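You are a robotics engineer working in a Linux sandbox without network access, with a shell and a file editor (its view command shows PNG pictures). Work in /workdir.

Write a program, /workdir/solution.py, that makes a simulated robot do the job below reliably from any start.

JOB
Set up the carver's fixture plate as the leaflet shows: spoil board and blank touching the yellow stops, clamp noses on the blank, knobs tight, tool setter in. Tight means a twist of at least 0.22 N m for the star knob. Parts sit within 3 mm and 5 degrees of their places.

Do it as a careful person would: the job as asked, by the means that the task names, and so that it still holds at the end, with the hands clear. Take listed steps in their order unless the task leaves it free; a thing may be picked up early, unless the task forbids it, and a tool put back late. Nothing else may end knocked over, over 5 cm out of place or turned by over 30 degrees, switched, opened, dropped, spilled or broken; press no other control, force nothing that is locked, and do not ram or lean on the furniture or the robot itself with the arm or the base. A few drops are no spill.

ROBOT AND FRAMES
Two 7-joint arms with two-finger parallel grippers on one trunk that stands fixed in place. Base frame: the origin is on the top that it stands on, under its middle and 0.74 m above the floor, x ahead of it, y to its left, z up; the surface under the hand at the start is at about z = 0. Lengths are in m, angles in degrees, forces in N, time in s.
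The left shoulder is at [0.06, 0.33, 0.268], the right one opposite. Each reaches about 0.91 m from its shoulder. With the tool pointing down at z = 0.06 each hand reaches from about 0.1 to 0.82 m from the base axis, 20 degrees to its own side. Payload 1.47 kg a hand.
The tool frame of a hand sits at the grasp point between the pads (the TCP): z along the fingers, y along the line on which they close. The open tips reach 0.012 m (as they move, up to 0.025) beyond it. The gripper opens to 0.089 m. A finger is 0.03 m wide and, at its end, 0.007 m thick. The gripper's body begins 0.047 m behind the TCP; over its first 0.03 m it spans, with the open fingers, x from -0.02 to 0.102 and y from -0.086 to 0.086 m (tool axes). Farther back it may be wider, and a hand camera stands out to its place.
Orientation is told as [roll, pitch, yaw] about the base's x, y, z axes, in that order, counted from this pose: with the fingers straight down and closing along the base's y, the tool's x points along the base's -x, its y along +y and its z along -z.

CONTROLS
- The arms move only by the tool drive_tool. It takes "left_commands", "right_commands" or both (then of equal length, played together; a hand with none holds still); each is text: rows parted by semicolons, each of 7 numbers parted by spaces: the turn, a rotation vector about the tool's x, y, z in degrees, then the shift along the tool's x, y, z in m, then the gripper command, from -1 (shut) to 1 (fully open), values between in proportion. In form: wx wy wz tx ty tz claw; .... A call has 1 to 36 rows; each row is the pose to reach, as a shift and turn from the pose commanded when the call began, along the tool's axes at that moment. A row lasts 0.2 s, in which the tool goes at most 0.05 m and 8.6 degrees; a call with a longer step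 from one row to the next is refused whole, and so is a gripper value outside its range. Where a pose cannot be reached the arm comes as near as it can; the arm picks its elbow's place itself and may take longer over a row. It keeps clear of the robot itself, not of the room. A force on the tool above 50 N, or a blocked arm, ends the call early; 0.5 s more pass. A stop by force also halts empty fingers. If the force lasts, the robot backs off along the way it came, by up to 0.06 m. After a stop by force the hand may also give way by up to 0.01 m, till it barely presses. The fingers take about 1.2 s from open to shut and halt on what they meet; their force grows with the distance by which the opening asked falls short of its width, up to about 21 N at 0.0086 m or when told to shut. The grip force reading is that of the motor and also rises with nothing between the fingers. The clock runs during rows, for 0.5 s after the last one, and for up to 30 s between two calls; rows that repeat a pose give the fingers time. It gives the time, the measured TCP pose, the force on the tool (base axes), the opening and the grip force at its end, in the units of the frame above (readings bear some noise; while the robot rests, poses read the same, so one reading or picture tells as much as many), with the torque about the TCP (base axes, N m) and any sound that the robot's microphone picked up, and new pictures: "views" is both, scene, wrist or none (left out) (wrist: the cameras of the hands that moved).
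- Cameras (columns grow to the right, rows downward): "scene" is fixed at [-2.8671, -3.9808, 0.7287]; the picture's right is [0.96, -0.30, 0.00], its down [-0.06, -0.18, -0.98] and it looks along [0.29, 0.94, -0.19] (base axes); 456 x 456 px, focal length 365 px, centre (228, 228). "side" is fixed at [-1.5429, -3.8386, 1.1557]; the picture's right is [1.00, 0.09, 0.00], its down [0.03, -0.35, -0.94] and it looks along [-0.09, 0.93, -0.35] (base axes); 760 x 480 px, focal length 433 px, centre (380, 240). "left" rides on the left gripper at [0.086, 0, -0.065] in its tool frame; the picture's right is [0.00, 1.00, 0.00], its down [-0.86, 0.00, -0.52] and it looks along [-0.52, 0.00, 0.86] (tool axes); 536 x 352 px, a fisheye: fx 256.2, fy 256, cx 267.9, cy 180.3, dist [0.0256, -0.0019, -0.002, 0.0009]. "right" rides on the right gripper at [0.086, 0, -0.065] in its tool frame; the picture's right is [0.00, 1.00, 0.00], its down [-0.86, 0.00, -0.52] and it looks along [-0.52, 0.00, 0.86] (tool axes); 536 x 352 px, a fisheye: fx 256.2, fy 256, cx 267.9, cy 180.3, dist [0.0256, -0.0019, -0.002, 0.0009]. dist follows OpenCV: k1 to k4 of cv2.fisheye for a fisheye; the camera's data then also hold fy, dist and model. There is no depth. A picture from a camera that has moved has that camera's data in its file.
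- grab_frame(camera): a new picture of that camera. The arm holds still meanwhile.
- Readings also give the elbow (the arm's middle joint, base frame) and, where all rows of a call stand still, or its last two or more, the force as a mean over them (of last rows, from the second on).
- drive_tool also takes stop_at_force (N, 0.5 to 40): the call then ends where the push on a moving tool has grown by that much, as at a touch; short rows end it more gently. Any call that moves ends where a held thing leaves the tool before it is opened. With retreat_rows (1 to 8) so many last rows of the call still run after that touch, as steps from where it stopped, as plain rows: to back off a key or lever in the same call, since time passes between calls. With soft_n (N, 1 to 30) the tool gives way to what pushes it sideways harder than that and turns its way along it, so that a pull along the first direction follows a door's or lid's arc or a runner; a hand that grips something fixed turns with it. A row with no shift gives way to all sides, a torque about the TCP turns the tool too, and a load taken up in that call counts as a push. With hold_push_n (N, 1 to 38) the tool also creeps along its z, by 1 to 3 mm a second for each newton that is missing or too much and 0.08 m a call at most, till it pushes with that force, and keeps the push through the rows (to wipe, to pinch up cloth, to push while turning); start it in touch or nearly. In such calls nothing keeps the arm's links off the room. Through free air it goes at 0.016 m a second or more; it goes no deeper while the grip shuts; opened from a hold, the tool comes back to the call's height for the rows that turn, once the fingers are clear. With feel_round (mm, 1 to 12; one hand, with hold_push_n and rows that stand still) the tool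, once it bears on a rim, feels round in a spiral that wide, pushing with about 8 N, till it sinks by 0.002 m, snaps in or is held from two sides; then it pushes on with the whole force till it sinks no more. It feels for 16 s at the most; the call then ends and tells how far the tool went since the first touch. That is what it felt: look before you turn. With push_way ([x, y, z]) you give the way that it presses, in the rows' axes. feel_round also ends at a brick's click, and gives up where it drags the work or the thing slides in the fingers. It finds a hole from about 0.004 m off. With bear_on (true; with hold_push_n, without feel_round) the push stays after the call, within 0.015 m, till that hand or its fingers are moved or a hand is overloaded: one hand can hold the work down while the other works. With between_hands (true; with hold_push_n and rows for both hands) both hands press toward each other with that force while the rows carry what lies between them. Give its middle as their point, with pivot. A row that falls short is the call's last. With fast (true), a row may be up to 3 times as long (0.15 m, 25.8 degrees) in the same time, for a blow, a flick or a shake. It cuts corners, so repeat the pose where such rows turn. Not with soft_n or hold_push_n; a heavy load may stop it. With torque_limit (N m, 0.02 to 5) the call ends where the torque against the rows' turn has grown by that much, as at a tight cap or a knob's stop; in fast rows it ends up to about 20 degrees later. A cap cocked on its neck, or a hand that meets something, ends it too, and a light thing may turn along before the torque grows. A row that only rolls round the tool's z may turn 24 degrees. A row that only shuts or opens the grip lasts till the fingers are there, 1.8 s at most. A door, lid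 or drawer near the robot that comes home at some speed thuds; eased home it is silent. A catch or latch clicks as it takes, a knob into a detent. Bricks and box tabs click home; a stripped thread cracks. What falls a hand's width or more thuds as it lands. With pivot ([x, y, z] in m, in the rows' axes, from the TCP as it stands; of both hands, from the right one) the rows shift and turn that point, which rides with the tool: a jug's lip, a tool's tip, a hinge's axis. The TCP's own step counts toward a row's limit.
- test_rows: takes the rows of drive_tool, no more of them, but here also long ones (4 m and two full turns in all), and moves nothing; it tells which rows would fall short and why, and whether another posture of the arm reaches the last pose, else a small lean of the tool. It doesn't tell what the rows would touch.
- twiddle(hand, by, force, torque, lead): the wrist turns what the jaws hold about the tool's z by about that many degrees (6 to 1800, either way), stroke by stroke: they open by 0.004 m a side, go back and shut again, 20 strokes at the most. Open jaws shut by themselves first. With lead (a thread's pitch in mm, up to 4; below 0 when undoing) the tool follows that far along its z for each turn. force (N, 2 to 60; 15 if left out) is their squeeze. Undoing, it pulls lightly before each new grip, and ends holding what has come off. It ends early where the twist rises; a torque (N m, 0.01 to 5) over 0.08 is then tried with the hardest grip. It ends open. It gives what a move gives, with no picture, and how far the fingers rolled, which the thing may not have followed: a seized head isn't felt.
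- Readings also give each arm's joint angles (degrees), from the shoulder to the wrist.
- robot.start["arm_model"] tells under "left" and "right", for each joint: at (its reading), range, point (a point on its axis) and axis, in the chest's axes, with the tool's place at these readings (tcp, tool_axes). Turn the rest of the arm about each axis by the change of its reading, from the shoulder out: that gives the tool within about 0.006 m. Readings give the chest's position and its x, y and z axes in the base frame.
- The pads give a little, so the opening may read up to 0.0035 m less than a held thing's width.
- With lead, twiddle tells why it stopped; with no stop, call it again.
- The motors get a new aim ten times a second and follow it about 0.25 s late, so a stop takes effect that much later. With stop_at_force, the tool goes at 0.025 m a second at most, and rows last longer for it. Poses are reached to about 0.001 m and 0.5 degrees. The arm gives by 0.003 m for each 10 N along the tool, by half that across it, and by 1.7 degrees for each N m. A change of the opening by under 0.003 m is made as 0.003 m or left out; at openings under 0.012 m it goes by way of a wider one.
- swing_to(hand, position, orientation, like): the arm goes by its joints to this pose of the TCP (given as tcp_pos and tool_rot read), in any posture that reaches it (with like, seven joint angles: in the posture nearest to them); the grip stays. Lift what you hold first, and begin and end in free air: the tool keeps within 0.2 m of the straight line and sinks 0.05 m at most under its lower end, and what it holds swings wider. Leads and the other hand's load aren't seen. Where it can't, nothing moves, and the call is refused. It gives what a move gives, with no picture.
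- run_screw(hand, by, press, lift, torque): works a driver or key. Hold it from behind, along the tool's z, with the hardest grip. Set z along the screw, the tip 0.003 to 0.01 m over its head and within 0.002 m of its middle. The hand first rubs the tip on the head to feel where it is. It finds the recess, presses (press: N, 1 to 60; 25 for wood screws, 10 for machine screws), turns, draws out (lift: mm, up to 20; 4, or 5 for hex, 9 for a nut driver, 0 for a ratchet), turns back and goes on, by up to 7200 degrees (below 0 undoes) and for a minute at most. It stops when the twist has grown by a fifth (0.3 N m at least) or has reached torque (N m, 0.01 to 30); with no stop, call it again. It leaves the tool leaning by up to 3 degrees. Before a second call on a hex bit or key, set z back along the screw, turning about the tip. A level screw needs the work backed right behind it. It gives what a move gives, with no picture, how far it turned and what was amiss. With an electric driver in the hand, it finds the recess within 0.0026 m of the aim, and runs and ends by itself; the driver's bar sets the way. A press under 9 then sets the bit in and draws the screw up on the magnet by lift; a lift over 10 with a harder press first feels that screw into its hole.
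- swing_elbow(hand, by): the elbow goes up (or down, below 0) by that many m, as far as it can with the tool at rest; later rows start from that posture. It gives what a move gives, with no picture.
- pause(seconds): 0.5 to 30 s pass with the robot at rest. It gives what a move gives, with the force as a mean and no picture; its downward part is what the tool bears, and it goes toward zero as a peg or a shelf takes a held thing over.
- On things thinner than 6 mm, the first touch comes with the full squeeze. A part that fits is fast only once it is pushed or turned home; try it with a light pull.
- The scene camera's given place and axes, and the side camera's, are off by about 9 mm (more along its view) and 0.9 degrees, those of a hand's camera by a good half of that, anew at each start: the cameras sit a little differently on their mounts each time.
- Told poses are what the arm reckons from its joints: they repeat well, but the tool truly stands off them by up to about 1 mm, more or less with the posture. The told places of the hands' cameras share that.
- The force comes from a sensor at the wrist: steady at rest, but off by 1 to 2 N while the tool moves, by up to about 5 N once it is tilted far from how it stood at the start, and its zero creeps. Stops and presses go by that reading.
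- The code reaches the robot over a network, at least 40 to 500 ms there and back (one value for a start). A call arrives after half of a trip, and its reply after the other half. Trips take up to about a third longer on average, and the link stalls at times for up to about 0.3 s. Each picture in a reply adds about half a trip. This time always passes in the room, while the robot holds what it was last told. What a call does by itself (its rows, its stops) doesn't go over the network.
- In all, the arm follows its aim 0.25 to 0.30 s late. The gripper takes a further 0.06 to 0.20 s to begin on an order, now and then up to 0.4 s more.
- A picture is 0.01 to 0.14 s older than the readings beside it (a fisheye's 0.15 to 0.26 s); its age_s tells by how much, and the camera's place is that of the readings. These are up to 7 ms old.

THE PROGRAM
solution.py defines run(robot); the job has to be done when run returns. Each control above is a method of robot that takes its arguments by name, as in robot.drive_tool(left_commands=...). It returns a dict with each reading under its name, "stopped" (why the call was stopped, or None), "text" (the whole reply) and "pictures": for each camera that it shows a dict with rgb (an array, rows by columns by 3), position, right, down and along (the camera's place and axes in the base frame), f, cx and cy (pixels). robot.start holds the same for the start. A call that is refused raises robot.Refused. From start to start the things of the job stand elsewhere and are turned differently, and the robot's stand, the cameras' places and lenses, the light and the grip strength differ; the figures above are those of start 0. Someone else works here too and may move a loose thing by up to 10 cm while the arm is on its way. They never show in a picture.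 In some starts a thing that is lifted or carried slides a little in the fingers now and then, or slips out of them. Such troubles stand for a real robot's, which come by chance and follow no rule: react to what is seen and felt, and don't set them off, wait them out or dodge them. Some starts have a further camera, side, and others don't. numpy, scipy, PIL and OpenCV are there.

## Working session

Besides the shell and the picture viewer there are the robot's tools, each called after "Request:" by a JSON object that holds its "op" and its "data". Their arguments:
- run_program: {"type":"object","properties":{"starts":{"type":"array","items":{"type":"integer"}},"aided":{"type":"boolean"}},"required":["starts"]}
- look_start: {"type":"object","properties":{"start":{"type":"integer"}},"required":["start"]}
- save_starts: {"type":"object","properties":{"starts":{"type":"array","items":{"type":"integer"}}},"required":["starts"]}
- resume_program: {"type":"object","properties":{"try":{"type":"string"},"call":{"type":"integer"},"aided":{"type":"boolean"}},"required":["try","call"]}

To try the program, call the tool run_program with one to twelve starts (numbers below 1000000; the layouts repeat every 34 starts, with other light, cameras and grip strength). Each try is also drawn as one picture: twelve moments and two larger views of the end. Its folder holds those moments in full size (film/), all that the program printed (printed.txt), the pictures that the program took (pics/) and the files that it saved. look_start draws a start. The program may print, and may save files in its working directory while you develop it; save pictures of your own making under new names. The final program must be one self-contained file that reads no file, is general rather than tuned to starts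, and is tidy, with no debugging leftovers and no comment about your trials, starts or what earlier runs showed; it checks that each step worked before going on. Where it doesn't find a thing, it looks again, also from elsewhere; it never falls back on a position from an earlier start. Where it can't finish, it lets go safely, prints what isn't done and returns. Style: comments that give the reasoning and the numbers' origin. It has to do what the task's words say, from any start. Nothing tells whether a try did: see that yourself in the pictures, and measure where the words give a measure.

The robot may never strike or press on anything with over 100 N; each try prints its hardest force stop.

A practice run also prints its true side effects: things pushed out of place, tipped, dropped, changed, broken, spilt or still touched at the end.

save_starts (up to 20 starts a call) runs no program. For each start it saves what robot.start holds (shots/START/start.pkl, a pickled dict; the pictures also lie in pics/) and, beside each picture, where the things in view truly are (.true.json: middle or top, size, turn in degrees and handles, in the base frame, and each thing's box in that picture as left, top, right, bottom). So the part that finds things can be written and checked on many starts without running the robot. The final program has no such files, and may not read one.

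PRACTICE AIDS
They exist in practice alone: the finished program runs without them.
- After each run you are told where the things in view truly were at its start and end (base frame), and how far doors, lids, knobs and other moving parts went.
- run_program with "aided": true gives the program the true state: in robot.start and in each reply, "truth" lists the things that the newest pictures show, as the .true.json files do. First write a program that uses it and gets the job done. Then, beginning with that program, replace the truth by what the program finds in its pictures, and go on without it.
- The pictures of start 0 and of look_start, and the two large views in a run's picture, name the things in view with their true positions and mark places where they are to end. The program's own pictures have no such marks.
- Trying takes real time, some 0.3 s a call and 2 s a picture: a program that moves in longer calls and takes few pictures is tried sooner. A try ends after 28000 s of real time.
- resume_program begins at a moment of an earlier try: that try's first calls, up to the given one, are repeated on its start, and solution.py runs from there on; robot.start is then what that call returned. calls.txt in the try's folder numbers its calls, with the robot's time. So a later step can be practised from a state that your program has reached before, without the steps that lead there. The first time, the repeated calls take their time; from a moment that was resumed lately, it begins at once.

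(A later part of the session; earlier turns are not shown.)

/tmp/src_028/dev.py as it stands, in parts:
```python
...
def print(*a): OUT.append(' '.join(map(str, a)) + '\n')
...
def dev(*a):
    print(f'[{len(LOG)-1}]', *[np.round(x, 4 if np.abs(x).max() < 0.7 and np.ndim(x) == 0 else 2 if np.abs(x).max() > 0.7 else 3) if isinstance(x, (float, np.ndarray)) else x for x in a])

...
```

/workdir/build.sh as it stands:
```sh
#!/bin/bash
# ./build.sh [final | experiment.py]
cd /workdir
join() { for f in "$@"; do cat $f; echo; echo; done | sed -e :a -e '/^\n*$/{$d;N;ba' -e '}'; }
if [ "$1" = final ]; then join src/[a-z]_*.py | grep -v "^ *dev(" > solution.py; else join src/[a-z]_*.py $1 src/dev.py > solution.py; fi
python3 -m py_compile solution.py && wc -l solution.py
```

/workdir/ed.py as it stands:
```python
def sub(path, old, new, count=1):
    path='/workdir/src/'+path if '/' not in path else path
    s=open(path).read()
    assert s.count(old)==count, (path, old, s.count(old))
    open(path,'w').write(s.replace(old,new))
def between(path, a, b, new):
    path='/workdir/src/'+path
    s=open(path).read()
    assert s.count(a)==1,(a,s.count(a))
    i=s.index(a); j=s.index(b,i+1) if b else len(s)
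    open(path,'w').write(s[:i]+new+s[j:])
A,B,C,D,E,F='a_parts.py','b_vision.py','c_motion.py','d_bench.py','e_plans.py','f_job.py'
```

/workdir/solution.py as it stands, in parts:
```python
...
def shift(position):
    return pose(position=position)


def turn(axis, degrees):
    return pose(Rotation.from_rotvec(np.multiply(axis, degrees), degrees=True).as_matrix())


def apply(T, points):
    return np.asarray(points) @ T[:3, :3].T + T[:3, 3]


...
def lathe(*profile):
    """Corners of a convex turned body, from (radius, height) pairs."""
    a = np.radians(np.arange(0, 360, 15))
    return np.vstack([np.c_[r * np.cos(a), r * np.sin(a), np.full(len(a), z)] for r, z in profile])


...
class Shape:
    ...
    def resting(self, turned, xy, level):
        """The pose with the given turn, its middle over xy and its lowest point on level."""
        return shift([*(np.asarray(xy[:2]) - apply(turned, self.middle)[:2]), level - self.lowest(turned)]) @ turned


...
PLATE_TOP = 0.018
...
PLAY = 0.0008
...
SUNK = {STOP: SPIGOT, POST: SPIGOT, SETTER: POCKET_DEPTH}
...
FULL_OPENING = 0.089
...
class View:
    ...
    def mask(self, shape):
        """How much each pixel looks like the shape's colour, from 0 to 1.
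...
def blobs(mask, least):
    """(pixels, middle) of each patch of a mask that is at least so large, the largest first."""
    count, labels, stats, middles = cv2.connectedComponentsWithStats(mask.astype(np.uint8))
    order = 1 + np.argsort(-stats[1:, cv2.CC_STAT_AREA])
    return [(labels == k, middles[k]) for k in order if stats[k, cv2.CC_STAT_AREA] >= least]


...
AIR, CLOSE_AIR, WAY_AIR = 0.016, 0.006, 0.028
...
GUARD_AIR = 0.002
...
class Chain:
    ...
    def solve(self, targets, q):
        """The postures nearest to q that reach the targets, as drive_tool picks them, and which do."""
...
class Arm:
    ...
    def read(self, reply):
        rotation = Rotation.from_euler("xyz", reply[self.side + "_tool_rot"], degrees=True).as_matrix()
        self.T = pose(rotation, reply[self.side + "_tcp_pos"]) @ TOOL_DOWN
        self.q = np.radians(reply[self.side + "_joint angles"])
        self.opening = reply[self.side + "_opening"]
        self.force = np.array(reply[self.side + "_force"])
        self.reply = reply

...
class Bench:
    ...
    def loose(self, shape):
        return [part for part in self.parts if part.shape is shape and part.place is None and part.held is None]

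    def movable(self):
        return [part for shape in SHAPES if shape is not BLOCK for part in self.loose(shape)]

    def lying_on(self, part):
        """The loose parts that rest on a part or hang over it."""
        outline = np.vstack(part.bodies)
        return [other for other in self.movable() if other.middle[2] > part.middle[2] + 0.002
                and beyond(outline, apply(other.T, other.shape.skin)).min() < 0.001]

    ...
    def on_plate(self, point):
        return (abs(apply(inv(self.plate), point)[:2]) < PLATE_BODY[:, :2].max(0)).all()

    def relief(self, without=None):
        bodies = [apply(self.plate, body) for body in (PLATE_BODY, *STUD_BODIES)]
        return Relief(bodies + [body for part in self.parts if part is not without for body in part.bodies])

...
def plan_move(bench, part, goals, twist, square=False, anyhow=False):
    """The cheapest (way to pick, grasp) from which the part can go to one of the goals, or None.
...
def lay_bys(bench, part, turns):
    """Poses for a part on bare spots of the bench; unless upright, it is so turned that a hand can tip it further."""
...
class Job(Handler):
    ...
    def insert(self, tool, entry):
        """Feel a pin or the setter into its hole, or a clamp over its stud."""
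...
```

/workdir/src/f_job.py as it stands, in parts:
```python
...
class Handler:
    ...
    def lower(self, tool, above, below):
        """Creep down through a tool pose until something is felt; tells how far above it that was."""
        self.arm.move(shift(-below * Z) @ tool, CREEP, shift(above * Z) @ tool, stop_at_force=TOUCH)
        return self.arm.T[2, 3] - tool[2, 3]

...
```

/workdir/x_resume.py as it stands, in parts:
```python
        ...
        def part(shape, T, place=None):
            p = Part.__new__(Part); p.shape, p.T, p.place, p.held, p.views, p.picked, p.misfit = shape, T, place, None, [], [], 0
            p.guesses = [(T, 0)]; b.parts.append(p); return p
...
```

```bash
cd /workdir && sed -n 1860,2300p solution.py
```

```text
GRIPPED = np.array([0.003, 0.0003, 0.0002, 0.005, 0.01, 0.005])
FIRM = np.array([0.0002, 0.0003, 0.0002, 0.005, 0.005, 0.005])
SLIDING = np.array([0.001, 0.0003, 0.004, 0.005, 0.1, 0.005])


class Handler:
    """Picks parts up, carries them and sets them down, with whichever arm the plan names.

    part is the one being worked on. Grasps are planned as if a knob were round; spun is the turn
    about its axis from that to where its lobes really are.
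    """

    def __init__(self, bench):
        self.bench = bench
        self.part = self.grasp = self.spun = None

    @property
    def arm(self):
        return self.bench.arm

    @property
    def holding(self):
        return self.part is not None and self.part.held is not None

    def descend(self, tool, above):
        """Come down to a little above a tool pose, ready to stop at anything in the way."""
        arm, target = self.arm, shift(above * Z) @ tool
        over = shift(max(arm.T[2, 3] - target[2, 3], 0) * Z) @ target
        if not arm.can_drive([over, tool, over]):
            raise Trouble("the arm cannot come straight down there")
        if arm.drive(line(arm.T, over, 0.01) + line(over, target, 0.005), stop_at_force=BUMP):
            raise Trouble("the hand met something on its way down")
        if norm((arm.T - target)[:3, 3]) > 0.003:
            raise Trouble("the arm fell short on its way down")

    def lower(self, tool, above, below):
        """Creep down through a tool pose until something is felt; tells how far above it that was."""
        self.arm.move(shift(-below * Z) @ tool, CREEP, shift(above * Z) @ tool, stop_at_force=TOUCH)
        return self.arm.T[2, 3] - tool[2, 3]

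    def hold(self, held):
        self.part.held, self.part.T = held, self.arm.T @ held
        self.grasp = self.grasp._replace(held=held)
        self.arm.load = apply(held, self.part.shape.corners)

    def in_hand(self, view, held, leeway, searches=(6, 4, 3, 3)):
        """The held part's pose in the tool frame as a view has it, and the misfit.

        Any change of colour counts as an edge: the hand's shadow and the glare alter the part's own.
        """
        T, misfit = fit(self.part.shape, view.tool @ held @ self.spun, [view], leeway, view.tool[:3, :3], searches, ANY)
        return inv(view.tool) @ T @ inv(self.spun), misfit

    def pick(self, part, way, grasp):
        arm, self.part, self.grasp, self.spun = self.arm, part, grasp, inv(way.tool @ grasp.held) @ part.T
        self.descend(way.tool, 0.008)
        part.views = []
        arm.move(way.tool, 2 * CREEP, shift(0.008 * Z) @ way.tool, stop_at_force=BUMP)
        if arm.T[2, 3] > way.tool[2, 3] + 0.0025:
            raise Trouble("the fingers met something beside it")
        # The pads centre the part between them; along them it stays where it was.
        expected = shift((inv(arm.T) @ way.tool)[:3, 3] * (1, 0, 1)) @ grasp.held
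        arm.set_opening(0)
        # The pads give by up to 3.5 mm, and a knob is 3 mm wider over two opposite lobes.
        if not -0.0045 < arm.opening - grasp.width < 0.0035:
            raise Trouble("the fingers did not close on it")
        view = self.bench.showing(part, arm.T @ expected, arm.picture())
        # A pose well off the expected one has to suit the edges clearly better.
        fits = [self.in_hand(view, shift(x * X) @ expected, GRIPPED) for x in (0, -0.012, -0.006, 0.006, 0.012)]
        held, misfit = min(fits, key=lambda result: result[1] + CLEARLY * (norm((result[0] - expected)[:3, 3]) > 0.004))
        seen, coloured = view.agreement(part.shape, arm.T @ held)
        # Rolled over onto its back a clamp looks much the same; only this picture is close enough to tell.
        if part.shape is CLAMP and self.in_hand(view, expected @ CLAMP.reversed, GRIPPED)[1] < misfit - CLEARLY / 3:
            part.T = part.T @ CLAMP.reversed
            raise Trouble("it lies the other way up")
        if seen < 0.2:
            held = expected
        elif coloured < 0.3 or (misfit > 0.7 and seen > 0.6) or norm((held - expected)[:3, 3]) > 0.005:
            raise Trouble("it does not sit in the fingers as planned")
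        part.picked.append(part.T)
        # The sighting before the grip and the one in it are about equally good.
        self.hold(blend(expected, held, 0.5 * (misfit < 0.5)))
        if arm.move(shift(0.015 * Z) @ arm.T, 0.005, stop_at_force=2 * BUMP):
            self.let_go()
        if not self.holding or arm.rise():
            raise Trouble("it did not come up with the hand")

    def has_slid(self):
        """Take up a new pose in the fingers if it suits the newest picture clearly better."""
        if self.arm.opening < self.grasp.width - 0.006:
            raise Trouble("it has slipped out of the fingers")
        view = self.arm.view()
        as_before = self.in_hand(view, self.part.held, FIRM, (3, 3))[1]
        starts = [shift([x, 0, z]) @ self.part.held for x, z in ((0, 0), (0, 0.003), (0, 0.006), (0, 0.01), (0.003, 0))]
        held, misfit = min((self.in_hand(view, start, SLIDING) for start in starts), key=lambda result: result[1])
        if misfit > as_before - CLEARLY:
            return False
        self.hold(held)
        return True

    def carry(self, goals, square=False):
        """Bring the held part over the handiest goal; returns that goal and the view from there."""
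        for _ in range(3):
            way = plan_delivery(self.arm, self.part.shape, self.grasp, goals, self.bench.relief(without=self.part), square)
            if way is None:
                raise Trouble("there is no room to set it down as it is held")
            goal = way.tool @ self.part.held
            self.bench.send(self.arm, way.posture)
            view = self.bench.look()
            if not self.has_slid():
                return goal, view
        raise Trouble("it keeps sliding in the fingers")

    def let_go(self, slack=0.004):
        part = self.part
        part.T = self.arm.T @ part.held
        self.arm.set_opening(self.grasp.width + 2 * slack)
        part.held, self.arm.load, part.views = None, NO_LOAD, []

    def leave(self):
        if self.arm.rise():
            raise Trouble("the hand caught on something as it rose")

    def lay_by(self):
        """Set the held part down on a bare spot, as nearly upright as the grip allows.

        If it has turned in the fingers, it may have to come down askew or just as it hangs.
        """
        arm, part, bench = self.arm, self.part, self.bench
        self.leave()
        askew = [[turn(inv(part.held)[:3, 1], a) for a in (lean, -lean)] for lean in (5, 15, 30)]
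        upright, *others = attitudes(part.shape, part.picked[-1])
        for turns in (upright, askew[0], *others, *askew[1:], [TOOL_DOWN @ part.held]):
            goals = lay_bys(bench, part, turns)
            if plan_delivery(arm, part.shape, self.grasp, goals, bench.relief(without=part)):
                break
        tool = self.carry(goals)[0] @ inv(part.held)
        self.descend(tool, 0.006)
        height = self.lower(tool, 0.006, 0.006)
        self.let_go(0.006)
        self.leave()
        bench.digest(bench.look(), part)

    def drag(self, part, way, move):
        """Press on a part's top with the shut fingertips and slide it along."""
        arm = way.arm
        self.bench.send(arm, way.posture, 0)
        self.descend(way.tool, 0.004)
        if self.lower(way.tool, 0.004, 0.004) > -0.0035:
            start = arm.T
            # The push needs a second to build up.
            arm.drive([start] * 5 + line(start, shift(move) @ start, 0.004), hold_push_n=TOUCH)
            part.T, part.views = shift(move) @ part.T, []
        self.leave()

    def recover(self):
        """After a mishap: put down what is still held, get clear, and look at what lies below."""
        arm, part = self.arm, self.part
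        if self.holding and arm.opening > self.grasp.width - 0.006:
            return self.lay_by()
        if self.holding:
            self.bench.parts.remove(part)
            part.held, arm.load = None, NO_LOAD
        if arm.opening > arm.aim + 0.003:
            arm.set_opening(arm.opening + 0.008)
        self.leave()
        arm.set_opening(max(arm.aim, 0.04))
        self.bench.digest(self.bench.look(), part)


# --------------------------------------------------------------------------------------- the job

Step = collections.namedtuple("Step", "shape place")
# The leaflet's steps in their order, each part with its pose in the plate's frame.
STEPS = ([Step(STOP, shift([*xy, -SPIGOT])) for xy in STOP_HOLES]
         + [Step(SPOIL, turn(Z, 90)), Step(BLANK, shift(SPOIL.height * Z) @ turn(Z, 90))]
         + [Step(POST, shift([*xy, -SPIGOT])) for xy in POST_HOLES]
         + [Step(CLAMP, shift([*xy, STACK]) @ turn(Z, 180 * (xy[0] > 0)) @ shift(-CLAMP_HOLE)) for xy in STUDS]
         + [Step(KNOB, shift([*xy, STACK + CLAMP.height])) for xy in STUDS]
         + [Step(SETTER, shift([*POCKET, -POCKET_DEPTH]))])
# How far above its place a part first meets the rim of its hole or the tip of its stud.
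ENTRY = {**SUNK, CLAMP: STUD_HEIGHT - STACK, KNOB: STUD_HEIGHT - STACK - CLAMP.height}
# Offsets to try where a part does not go in: rings no further apart than the fits are loose.
SEARCH = [r * turn(Z, a)[:3, 0] for r, spacing in ((0, 360), (0.0012, 60), (0.0024, 36)) for a in range(0, 360, spacing)]
# The studs' pitch in mm, and a twist with a good margin over the 0.22 N m that counts as tight.
PITCH, TIGHT = 1.25, 0.3


class Job(Handler):
    def __init__(self, robot):
        super().__init__(Bench(robot))
        self.fitted = [None] * len(STEPS)

    def open_steps(self):
        return [n for n, part in enumerate(self.fitted) if part is None or part.place is None]

    def work(self):
        """Do the first open step until none is left; a step opens again if its part is disturbed."""
        self.bench.get_bearings()
        self.bench.survey()
        tries, upset = collections.Counter(), False
        while self.open_steps():
            n = self.open_steps()[0]
            tries[n] += 1
            if tries[n] > 14:
                raise Trouble(f"the {STEPS[n].shape.name} could not be put in its place")
            try:
                if upset:
                    self.recover()
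                    upset = False
                self.attempt(n, tries[n] % 3 == 0)
                for arm in self.bench.arms if n not in self.open_steps() else ():
                    arm.shunned.clear()
            except Trouble as trouble:
                print(f"{STEPS[n].shape.name}: {trouble}.")
                # Whatever the cause, another posture is worth trying next.
                self.arm.shunned.append(self.arm.tried)
                upset = True

    def attempt(self, n, afresh):
        """A board that lies nearly in its place is only pushed home, unless that has failed twice."""
        step = STEPS[n]
        for part in self.bench.loose(step.shape) if step.shape in BOARDS and not afresh else ():
            off = cdist(apply(part.T, step.shape.corners), apply(self.bench.plate @ step.place, step.shape.corners))
            if off.min(1).max() < 0.012:
                self.part = part
                return self.finish(n)
        return self.seat(n) if self.fetch(step) else self.lay_by()

    def goals(self, step):
        spin = ROUND if step.shape is KNOB else step.shape.spin
        # A board is set down 3 mm short of the stops and then pushed up to them.
        place = shift(-0.003 * (X + Y) * (step.shape in BOARDS)) @ step.place
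        return [self.bench.plate @ place @ turn(Z, a) for a in range(0, 360, spin)]

    def choose(self, step):
        """The next move as (part, way, grasp, whether it ends in the step's place).

        A part that cannot go there in one move is first stood on a bare spot; one that cannot
        be picked at all has its neighbours cleared away.
        """
        bench = self.bench
        footprint = apply(bench.plate @ step.place, step.shape.corners)
        parts = sorted(bench.loose(step.shape), key=lambda part: (not bench.on_plate(part.middle), part is not self.part,
                                                                  part.lean > 30, part.misfit > 0.4))
        if not parts:
            raise Trouble("none is to be seen")
        intruders = [part for part in bench.movable() if beyond(footprint, apply(part.T, part.shape.skin)).min() < 0.004]
        gaps = {part: beyond(np.vstack(part.bodies), apply(parts[0].T, step.shape.skin)).min()
                for part in bench.movable() if part not in parts}
        neighbours = sorted((part for part in gaps if gaps[part] < 0.06), key=gaps.get)
        for twist, in_the_way in ((PLAIN_TWIST, []), (np.inf, neighbours)):
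            for part in parts:
                if not bench.lying_on(part) and not set(intruders) - {part}:
                    plan = plan_move(bench, part, self.goals(step), twist, step.shape is KNOB, step.shape in BOARDS)
                    if plan:
                        return part, *plan, True
            for part in [*intruders, *bench.lying_on(parts[0]), *parts, *in_the_way]:
                for turns in attitudes(part.shape, part.T):
                    plan = not bench.lying_on(part) and plan_move(bench, part, lay_bys(bench, part, turns), twist, anyhow=True)
                    if plan:
                        return part, *plan, False
        self.part = parts[0]
        plan = self.part.certain and plan_drag(bench, self.part)
        if plan:
            self.drag(self.part, *plan)
        bench.inspect(self.part)
        raise Trouble("it had to be dragged into the open" if plan else "no hand can get at it")

    def fetch(self, step):
        """Pick up the part that has to move next; tells whether it can go straight to its place."""
        bench = self.bench
        if not bench.loose(step.shape):
            bench.survey([step.shape], [] if self.part is None else [self.part.middle])
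        looked_at, inspected = None, []
        for _ in range(8):
            self.part, way, grasp, direct = self.choose(step)
            # Someone may move things while the arm is on its way, so the last look is from close by.
            ready = looked_at is self.part and way.arm is self.arm and norm((way.tool - self.arm.T)[:2, 3]) < 0.03
            bench.send(way.arm, way.posture, way.opening)
            if ready:
                self.pick(self.part, way, grasp)
                return direct
            bench.digest(bench.look(), self.part)
            if self.part in bench.parts and not self.part.certain and self.part not in inspected:
                bench.inspect(self.part)
                inspected.append(self.part)
            if self.part not in bench.parts:
                raise Trouble("it is no longer where it was")
            looked_at = self.part
        raise Trouble("it does not stay in one place")

    def seat(self, n):
        bench, part, step = self.bench, self.part, STEPS[n]
        goal, view = self.carry(self.goals(step), part.shape is KNOB)
        plate = plate_seen_from(view, bench.plate, goal[:3, 3])
        tool = plate @ inv(bench.plate) @ goal @ inv(part.held)
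        if part.shape in BOARDS:
            self.lay_board(tool)
        elif part.shape is KNOB:
            self.screw_down(tool)
        else:
            self.insert(tool, ENTRY[part.shape])
        self.leave()
        self.finish(n)

    def finish(self, n):
        part, place = self.part, STEPS[n].place
        if part.shape in BOARDS:
            self.push_home(part, place)
        self.fitted[n], part.place, part.T = part, place, self.bench.plate @ place
        self.check(part)

    def insert(self, tool, entry):
        """Feel a pin or the setter into its hole, or a clamp over its stud."""
        self.descend(tool, entry + 0.004)
        for offset in SEARCH:
            aim = shift(offset) @ tool
            height = self.lower(aim, entry + 0.002, 0.003)
            if height < entry / 2:
                return self.let_go()
            self.arm.move(shift((entry + 0.003) * Z) @ aim)
        raise Trouble("it does not go in")

    def lay_board(self, tool):
        self.descend(tool, 0.005)
        height = self.lower(tool, 0.005, 0.004)
        if height > 0.003:
            raise Trouble("it does not come down flat")
        self.let_go()

    def push_home(self, board, place):
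        """Push lengthwise, then across with the fingers apart to square the board, until a look shows it home.

        Only the very last push is firm: a board that slides along a stop under load may jump off it.
        """
        for allowed in (PLAY, 1.5 * PLAY, 2 * PLAY):
            self.push_boards(Y, 0)
            self.push_boards(X, 0.03, firmly=board.shape is BLANK)
            board.T = self.bench.plate @ place
            gap, lean = self.bench.against_stops(board, self.fitted[:len(STOP_HOLES)])
            if lean > 3.5:
                raise Trouble("it leans a stop over")
            if gap < allowed:
                return
        raise Trouble("it does not stay against the stops")

    def push_boards(self, direction, opening, firmly=False):
        """Push the boards up to the stops with the fingers' edges; firmly: until the stops push back.

        The stops sit loose in their holes, and a blank that stands 1 mm proud of the spoil board
        leans them over by 6 degrees. So the edges span both boards, with the tips a little ahead.
        """
        bench = self.bench
        home = apply(STEPS[3].place, SPOIL.corners) @ direction
        now = [apply(inv(bench.plate) @ part.T, part.shape.corners) @ direction for part in bench.parts
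               if part.shape in BOARDS and bench.on_plate(part.middle)]
        gap = home.min() - np.min([home, *now]) + 0.006
        edge = bench.plate @ shift((home.min() + PLAY / 2 - gap) * direction + 0.006 * Z) @ turn(np.cross(direction, Z), 3)
        spot = tip_reach(opening) * Z - FINGER_WIDTH / 2 * direction
        tools = [edge @ tool_pose(spot, angle(X, direction) + flip) for flip in (0, 180)]
        options = itertools.chain(*ways(bench.arms, tools, [opening] * 2, bench.relief(), [0]))
        way = min(options, key=lambda way: way.cost + (way.arm is not self.arm), default=None)
        if way is None:
            raise Trouble("there is no room to push it up to the stops")
        arm, along = way.arm, bench.plate[:3, :3] @ direction
        bench.send(arm, way.posture, way.opening)
        self.descend(way.tool, 0)
        idle = arm.feel(0 * along)

        def short():
            return gap + (way.tool - arm.T)[:3, 3] @ along

        arm.move(shift(short() * along) @ arm.T, CREEP, stop_at_force=TOUCH)
        # A stop by force comes late, at some 10 N, so the rest is felt in small steps.
        met = False
        for _ in range(15):
            if not met and (firmly or short() > PLAY / 2):
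                met = (idle - arm.feel(0.3 * CREEP * along)) @ along > SNUG
        home = short() < 2 * PLAY and (met or not firmly)
        arm.move(shift(-0.006 * along) @ arm.T)
        self.leave()
        if not home:
            raise Trouble("it does not meet the stops")

    def screw_down(self, tool):
        arm, entry = self.arm, ENTRY[KNOB]
        self.descend(tool, entry + 0.004)
        height = self.lower(tool, entry + 0.004, 0.003 - entry)
        if abs(height - entry) > 0.0025:
            raise Trouble("it does not meet the stud's tip")
        rolled, travel = 0, 360e3 * entry / PITCH
        while rolled < 1.5 * travel:
            stopped = arm.call("twiddle", hand=arm.side, by=900, lead=PITCH, torque=TIGHT)
            rolled += arm.reply["fingers rolled"]
            # One rise of the twist may be a jolt; it counts when a fresh grip meets it again at once.
            if stopped and arm.reply["fingers rolled"] < 15:
                break
        self.let_go()
        if "torque asked" not in (stopped or ""):
            raise Trouble("it does not get tight")
        if rolled < 0.85 * travel:
            raise Trouble("it got tight before it was down on the clamp")

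    def check(self, newest):
        """Look over the fitted parts; one that two views show astray counts as loose again."""
        bench = self.bench
        if self.arm.aim < 0.04:
            self.arm.set_opening(0.04)
        views = [bench.look()]
        # A knob that has got tight on its stud can be nowhere else.
        for part in [part for part in self.fitted if part is not None and part.place is not None and part.shape is not KNOB]:
            verdict, T = bench.astray(part, views[-1])
            verdicts = [verdict]
            while len(verdicts) < 4 and False not in verdicts and verdicts.count(True) < 2 and (part is newest or True in verdicts):
                views.append(bench.look_at(part.middle, 0.2, unlike=views[-2:]))
                verdict, T = bench.astray(part, views[-1])
                verdicts.append(verdict)
            if verdicts.count(True) >= 2:
                print(f"The {part.shape.name} is not in its place.")
                part.place, part.T = None, T
        bench.digest(views[-1])

    def stand_down(self):
        """Put down what is still held, take both hands clear, and tell what is left undone."""
        for action in [self.recover] * 2 * bool(self.open_steps()) + [arm.retire for arm in self.bench.arms]:
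            try:
                action()
            except Trouble as trouble:
                print(f"While standing down: {trouble}.")
        undone = [STEPS[n].shape.name for n in self.open_steps()]
        print("Not done: " + ", ".join(undone) + "." if undone else "The fixture is set up.")


def run(robot):
    job = Job(robot)
    try:
        job.work()
    except Trouble as trouble:
        print(f"Giving up: {trouble}.")
    job.stand_down()
```

```bash
cd /workdir && cp solution.py /tmp/before.py && awk 'length>120{print FILENAME":"FNR": "length": "$0}' src/[a-f]_*.py | grep -v " dev(" | cut -c1-200
```

```text
src/a_parts.py:114: 124:     pieces: convex bodies in its colour; marks: bodies in another colour, each with the side from which it hides the pieces;
src/a_parts.py:161: 122:     pinches = [(Y, 0.056, np.array([x, 0, thickness / 2]), 0.003) for x in (0, -0.025, 0.025, -0.05, 0.05, -0.075, 0.075)]
src/a_parts.py:179: 134:     [(axis, width, np.array([x, 0, 0.005]), 0.003) for x in (0.009, -0.008, 0.021, -0.028) for axis, width in ((Y, 0.024), (Z, 0.01))]
src/b_vision.py:244: 123:         return (clear + len(uv)) / max(2 * image.sum(), 1), self.mask(shape)[uv[:, 1], uv[:, 0]].mean() if len(uv) else 0.0
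src/b_vision.py:315: 125:                 scored.append((score * (1 - rarity), shape.resting(rest, spot, level), rarity + 0.1 * (level > min(levels))))
src/b_vision.py:319: 121:         fresh = all(norm(rotation_between(T, other)) > 0.5 or abs(T[2, 3] - other[2, 3]) > 0.005 for other, _ in guesses)
src/b_vision.py:554: 123:         poses = [best @ shift([x, y, 0]) @ turn(Z, a) for x in steps for y in steps for a in np.linspace(-swing, swing, 5)]
src/c_motion.py:220: 124:         rows = [(*Rotation.from_matrix(step[:3, :3]).as_rotvec(degrees=True), *step[:3, 3], 2 * self.aim / FULL_OPENING - 1)
src/c_motion.py:226: 127:         return np.vstack(list(itertools.accumulate(poses, lambda q, T: self.chain.solve(T[None], q)[0], initial=self.q[None])))
src/c_motion.py:291: 123:         gaps += [arm.chain.guard_gap(shell[:, :len(shell[0]) - len(load)]) + AIR - GUARD_AIR for arm in (self, self.other)]
src/c_motion.py:400: 133:         if norm(path - np.linspace(path[0], path[-1], 15), axis=1).max() < 0.15 and path[:, 2].min() > path[[0, -1], 2].min() - 0.03:
src/c_motion.py:409: 121:             return self.call("swing_to", hand=self.side, position=tools[-1, :3, 3].tolist(), orientation=angles.tolist(),
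src/d_bench.py:93: 138:             costs.append(15 * further + 0.5 * (pitch < 0) + 2 * (min(self.room.gap(ray).min(), ball_gap(ray, self.uprights).min()) < 0.02)
src/d_bench.py:99: 124:         for _, arm, q in sorted((option for option in options if np.isfinite(option[0])), key=lambda option: option[0])[:3]:
src/d_bench.py:161: 127:         on, over = ((spots[..., 0] > -0.07) & (spots[..., 0] < self.room.front) & (abs(spots[..., 1] - y) < self.room.left - y)
src/d_bench.py:171: 129:             rings = [apply(self.plate, lathe((radius + 0.001, 0)) + (*xy, 0)) for xy, radius, colour in RINGS if colour is shape]
src/d_bench.py:176: 124:         """The heights of the flat tops on which a part seen at a pixel may rest; it may also have dropped into its hole."""
src/d_bench.py:181: 122:         levels = [PLATE_TOP - SUNK[shape] for xy, radius, colour in RINGS if colour is shape and norm(spot - xy) < radius]
src/d_bench.py:256: 129:         hiding = [body for body in others if not ((body.min(0) > own.max(0) - 0.001) | (body.max(0) < own.min(0) + 0.001)).any()]
src/d_bench.py:316: 122:         rim = [(0.66, 0.3), (0.55, 0.52), (0.15, 0.52), (0, 0.15), (0, -0.15), (0.15, -0.52), (0.55, -0.52), (0.66, -0.3)]
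src/e_plans.py:7: 122: PAD = np.array(list(itertools.product(np.linspace(-PAD_HALF_WIDTH, PAD_HALF_WIDTH, 33), [0], np.linspace(-0.036, 0, 37))))
src/e_plans.py:98: 135:     found = ways([arm], [tool for tool, _ in options], [grasp.width] * len(options), relief, [0.004], apply(grasp.held, shape.corners))
src/e_plans.py:148: 131:     spots = np.array(list(itertools.product(np.arange(0.14, 0.62, 0.02), bench.plate[1, 3] + np.arange(-0.5, 0.51, 0.02), [0.03])))
src/e_plans.py:152: 126:     handy = np.max([ramp(abs(norm(spots[:, :2] - arm.chain.shoulder[:2], axis=1) - 0.42), 0.2, 0.1) for arm in bench.arms], 0)
src/f_job.py:119: 123:             way = plan_delivery(self.arm, self.part.shape, self.grasp, goals, self.bench.relief(without=self.part), square)
src/f_job.py:200: 121: SEARCH = [r * turn(Z, a)[:3, 0] for r, spacing in ((0, 360), (0.0012, 60), (0.0024, 36)) for a in range(0, 360, spacing)]
src/f_job.py:260: 121:         parts = sorted(bench.loose(step.shape), key=lambda part: (not bench.on_plate(part.middle), part is not self.part,
src/f_job.py:264: 121:         intruders = [part for part in bench.movable() if beyond(footprint, apply(part.T, part.shape.skin)).min() < 0.004]
src/f_job.py:276: 127:                     plan = not bench.lying_on(part) and plan_move(bench, part, lay_bys(bench, part, turns), twist, anyhow=True)
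src/f_job.py:380: 123:         edge = bench.plate @ shift((home.min() + PLAY / 2 - gap) * direction + 0.006 * Z) @ turn(np.cross(direction, Z), 3)
src/f_job.py:436: 125:         for part in [part for part in self.fitted if part is not None and part.place is not None and part.shape is not KNOB]:
src/f_job.py:439: 132:             while len(verdicts) < 4 and False not in verdicts and verdicts.count(True) < 2 and (part is newest or True in verdicts):
```

```bash
cd /workdir && cp -r src /tmp/src_before_wrap && cat > /tmp/wrap.py <<'EOF'
import sys
sys.path.insert(0,'/workdir')
from ed import *
def brk(F, left, right, indent):
    sub(F, left + " " + right, left + "\n" + " "*indent + right)
sub(A,"    pieces: convex bodies in its colour; marks:","    pieces: convex bodies in its colour;\n    marks:")
brk(A,"np.array([x, 0, thickness / 2]), 0.003)","for x in (0, -0.025",15)
brk(A,"np.array([x, 0, 0.005]), 0.003)","for x in (0.009",5)
sub(B,"        return (clear + len(uv)) / max(2 * image.sum(), 1), self.mask(shape)[uv[:, 1], uv[:, 0]].mean() if len(uv) else 0.0",
"        return ((clear + len(uv)) / max(2 * image.sum(), 1),\n                self.mask(shape)[uv[:, 1], uv[:, 0]].mean() if len(uv) else 0.0)")
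brk(B,"shape.resting(rest, spot, level),","rarity + 0.1 * (level",31)
brk(B,"abs(T[2, 3] - other[2, 3]) > 0.005","for other, _ in guesses",20)
brk(B,"best @ shift([x, y, 0]) @ turn(Z, a)","for x in steps",17)
brk(C,".as_rotvec(degrees=True), *step[:3, 3],","2 * self.aim",17)
sub(C,"2 * self.aim / FULL_OPENING - 1)\n                for step in steps]","2 * self.aim / FULL_OPENING - 1) for step in steps]")
brk(C,"self.chain.solve(T[None], q)[0],","initial=self.q",51)
brk(C,"+ AIR - GUARD_AIR","for arm in (self, self.other)",17)
sub(C,"        if norm(path - np.linspace(path[0], path[-1], 15), axis=1).max() < 0.15 and path[:, 2].min() > path[[0, -1], 2].min() - 0.03:",
"        if (norm(path - np.linspace(path[0], path[-1], 15), axis=1).max() < 0.15\n                and path[:, 2].min() > path[[0, -1], 2].min() - 0.03):")
sub(C,"position=tools[-1, :3, 3].tolist(), orientation=angles.tolist(),\n                             like=","position=tools[-1, :3, 3].tolist(),\n                             orientation=angles.tolist(), like=")
brk(D,"15 * further + 0.5 * (pitch < 0)","+ 2 * (min(",25)
brk(D,"if np.isfinite(option[0])),","key=lambda option: option[0])[:3]",32)
brk(D,"(spots[..., 0] < self.room.front)","& (abs(spots",20)
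brk(D,"lathe((radius + 0.001, 0)) + (*xy, 0))","for xy, radius",21)
sub(D,"The heights of the flat tops on which a part seen at a pixel may rest; it may also have dropped into its hole.","The heights of the flat tops on which a part seen at a pixel may rest; it may also lie in its hole.")
brk(D,"levels = [PLATE_TOP - SUNK[shape]","for xy, radius",18)
brk(D,"hiding = [body for body in others","if not",18)
brk(D,"(0.15, 0.52), (0, 0.15),","(0, -0.15)",15)
brk(E,"PAD_HALF_WIDTH, 33), [0],","np.linspace(-0.036",38)
brk(E,"relief, [0.004],","apply(grasp.held",17)
brk(E,"np.arange(0.14, 0.62, 0.02),","bench.plate[1, 3]",44)
brk(E,"- 0.42), 0.2, 0.1)","for arm in",20)
brk(F,"self.part.shape, self.grasp, goals,","self.bench.relief(without=self.part), square)",32)
brk(F,"SEARCH = [r * turn(Z, a)[:3, 0]","for r, spacing",10)
sub(F,"        parts = sorted(bench.loose(step.shape), key=lambda part: (not bench.on_plate(part.middle), part is not self.part,\n                                                                  part.lean > 30, part.misfit > 0.4))",
"        parts = sorted(bench.loose(step.shape),\n                       key=lambda part: (not bench.on_plate(part.middle), part is not self.part,\n                                         part.lean > 30, part.misfit > 0.4))")
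brk(F,"intruders = [part for part in bench.movable()","if beyond",21)
sub(F,"plan = not bench.lying_on(part) and plan_move(bench, part, lay_bys(bench, part, turns), twist, anyhow=True)",
"plan = (not bench.lying_on(part)\n                            and plan_move(bench, part, lay_bys(bench, part, turns), twist, anyhow=True))")
sub(F,"edge = bench.plate @ shift((home.min() + PLAY / 2 - gap) * direction + 0.006 * Z) @ turn(np.cross(direction, Z), 3)",
"edge = (bench.plate @ shift((home.min() + PLAY / 2 - gap) * direction + 0.006 * Z)\n                @ turn(np.cross(direction, Z), 3))")
brk(F,"for part in [part for part in self.fitted","if part is not None",21)
sub(F,"while len(verdicts) < 4 and False not in verdicts and verdicts.count(True) < 2 and (part is newest or True in verdicts):",
"while (len(verdicts) < 4 and False not in verdicts and verdicts.count(True) < 2\n                   and (part is newest or True in verdicts)):")
EOF
python3 /tmp/wrap.py && python3 - <<'EOF'
import glob
for f in glob.glob('/workdir/src/[a-f]_*.py'):
    s=open(f).read().strip('\n')+'\n'
    open(f,'w').write(s)
EOF
./build.sh final && python3 - <<'EOF'
import ast,re
def strip(p):
    t=ast.parse(open(p).read())
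    for n in ast.walk(t):
        if isinstance(n,(ast.FunctionDef,ast.ClassDef,ast.Module)) and ast.get_docstring(n): n.body=n.body[1:]
    return ast.dump(t)
print(strip('/tmp/before.py')==strip('/workdir/solution.py'))
s=open('/workdir/solution.py').read()
print(max(map(len,s.split('\n'))), len(re.findall(r'\n{4,}',s)))
# unused names
t=ast.parse(s)
defs=[n.name for n in ast.walk(t) if isinstance(n,(ast.FunctionDef,ast.ClassDef))]
for n in t.body:
    if isinstance(n,ast.Assign):
        defs+=[m.id for tt in n.targets for m in ast.walk(tt) if isinstance(m,ast.Name)]
    if isinstance(n,(ast.Import,ast.ImportFrom)): defs+=[(a.asname or a.name) for a in n.names]
print([d for d in defs if len(re.findall(r'\b'+re.escape(d)+r'\b',s))<2])
# unused locals
for f in ast.walk(t):
    if isinstance(f,ast.FunctionDef):
        st={m.id for m in ast.walk(f) if isinstance(m,ast.Name) and isinstance(m.ctx,ast.Store)}|{a.arg for a in f.args.args}
        ld={m.id for m in ast.walk(f) if isinstance(m,ast.Name) and isinstance(m.ctx,ast.Load)}
        u=st-ld-{'_','self'}
        if u: print(f.name,u)
EOF
```

```text
2325 solution.py
True
120 0
['run', '__hash__', '__eq__']
blobs {'count'}
lay_by {'height'}
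```

```bash
cd /workdir && grep -n -A2 "height = self.lower(tool, 0.006, 0.006)" src/f_job.py && python3 - <<'EOF'
from ed import *
import re
s=open(F).read()
s=re.sub(r"        height = self.lower\(tool, 0.006, 0.006\)\n(        dev\(.*\n)?","        self.lower(tool, 0.006, 0.006)\n",s)
open(F,'w').write(s)
sub(B,"    count, labels, stats, middles =","    _, labels, stats, middles =")
EOF
./build.sh final && diff <(python3 -c "import ast;print(ast.unparse(ast.parse(open('/tmp/before.py').read())))") <(python3 -c "import ast;print(ast.unparse(ast.parse(open('solution.py').read())))"); grep -n -i "dev(\|truth\|open(\|pickle" solution.py; md5sum solution.py
```

```text
155:        height = self.lower(tool, 0.006, 0.006)
156-        dev("lay by", height * 1000, part.middle)
157-        self.let_go(0.006)
2325 solution.py
89c89,90
<     pieces: convex bodies in its colour; marks: bodies in another colour, each with the side from which it hides the pieces;
---
>     pieces: convex bodies in its colour;
>     marks: bodies in another colour, each with the side from which it hides the pieces;
1296c1297
<         """The heights of the flat tops on which a part seen at a pixel may rest; it may also have dropped into its hole."""
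---
>         """The heights of the flat tops on which a part seen at a pixel may rest; it may also lie in its hole."""
b4f2bd1609caa2232c0af1956a28f48f  solution.pyTraceback (most recent call last):
  File "<stdin>", line 3, in <module>
FileNotFoundError: [Errno 2] No such file or directory: 'f_job.py'
```

```bash
cd /workdir && python3 - <<'EOF'
from ed import *
sub(F,'''        height = self.lower(tool, 0.006, 0.006)
        dev("lay by", height * 1000, part.middle)
''','''        self.lower(tool, 0.006, 0.006)
''')
sub(B,"    count, labels, stats, middles =","    _, labels, stats, middles =")
EOF
./build.sh final && diff <(python3 -c "import ast;print(ast.unparse(ast.parse(open('/tmp/before.py').read())))") <(python3 -c "import ast;print(ast.unparse(ast.parse(open('solution.py').read())))") | cut -c1-140; grep -n -i "dev(\|truth\|open(\|pickle" solution.py; md5sum solution.py
```

```text
2325 solution.py
89c89,90
<     pieces: convex bodies in its colour; marks: bodies in another colour, each with the side from which it hides the pieces;
---
>     pieces: convex bodies in its colour;
>     marks: bodies in another colour, each with the side from which it hides the pieces;
477c478
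<     count, labels, stats, middles = cv2.connectedComponentsWithStats(mask.astype(np.uint8))
---
>     _, labels, stats, middles = cv2.connectedComponentsWithStats(mask.astype(np.uint8))
1296c1297
<         """The heights of the flat tops on which a part seen at a pixel may rest; it may also have dropped into its hole."""
---
>         """The heights of the flat tops on which a part seen at a pixel may rest; it may also lie in its hole."""
1741c1742
<         height = self.lower(tool, 0.006, 0.006)
---
>         self.lower(tool, 0.006, 0.006)
ff5bf189278b411d4c03ee062964958b  solution.py
```

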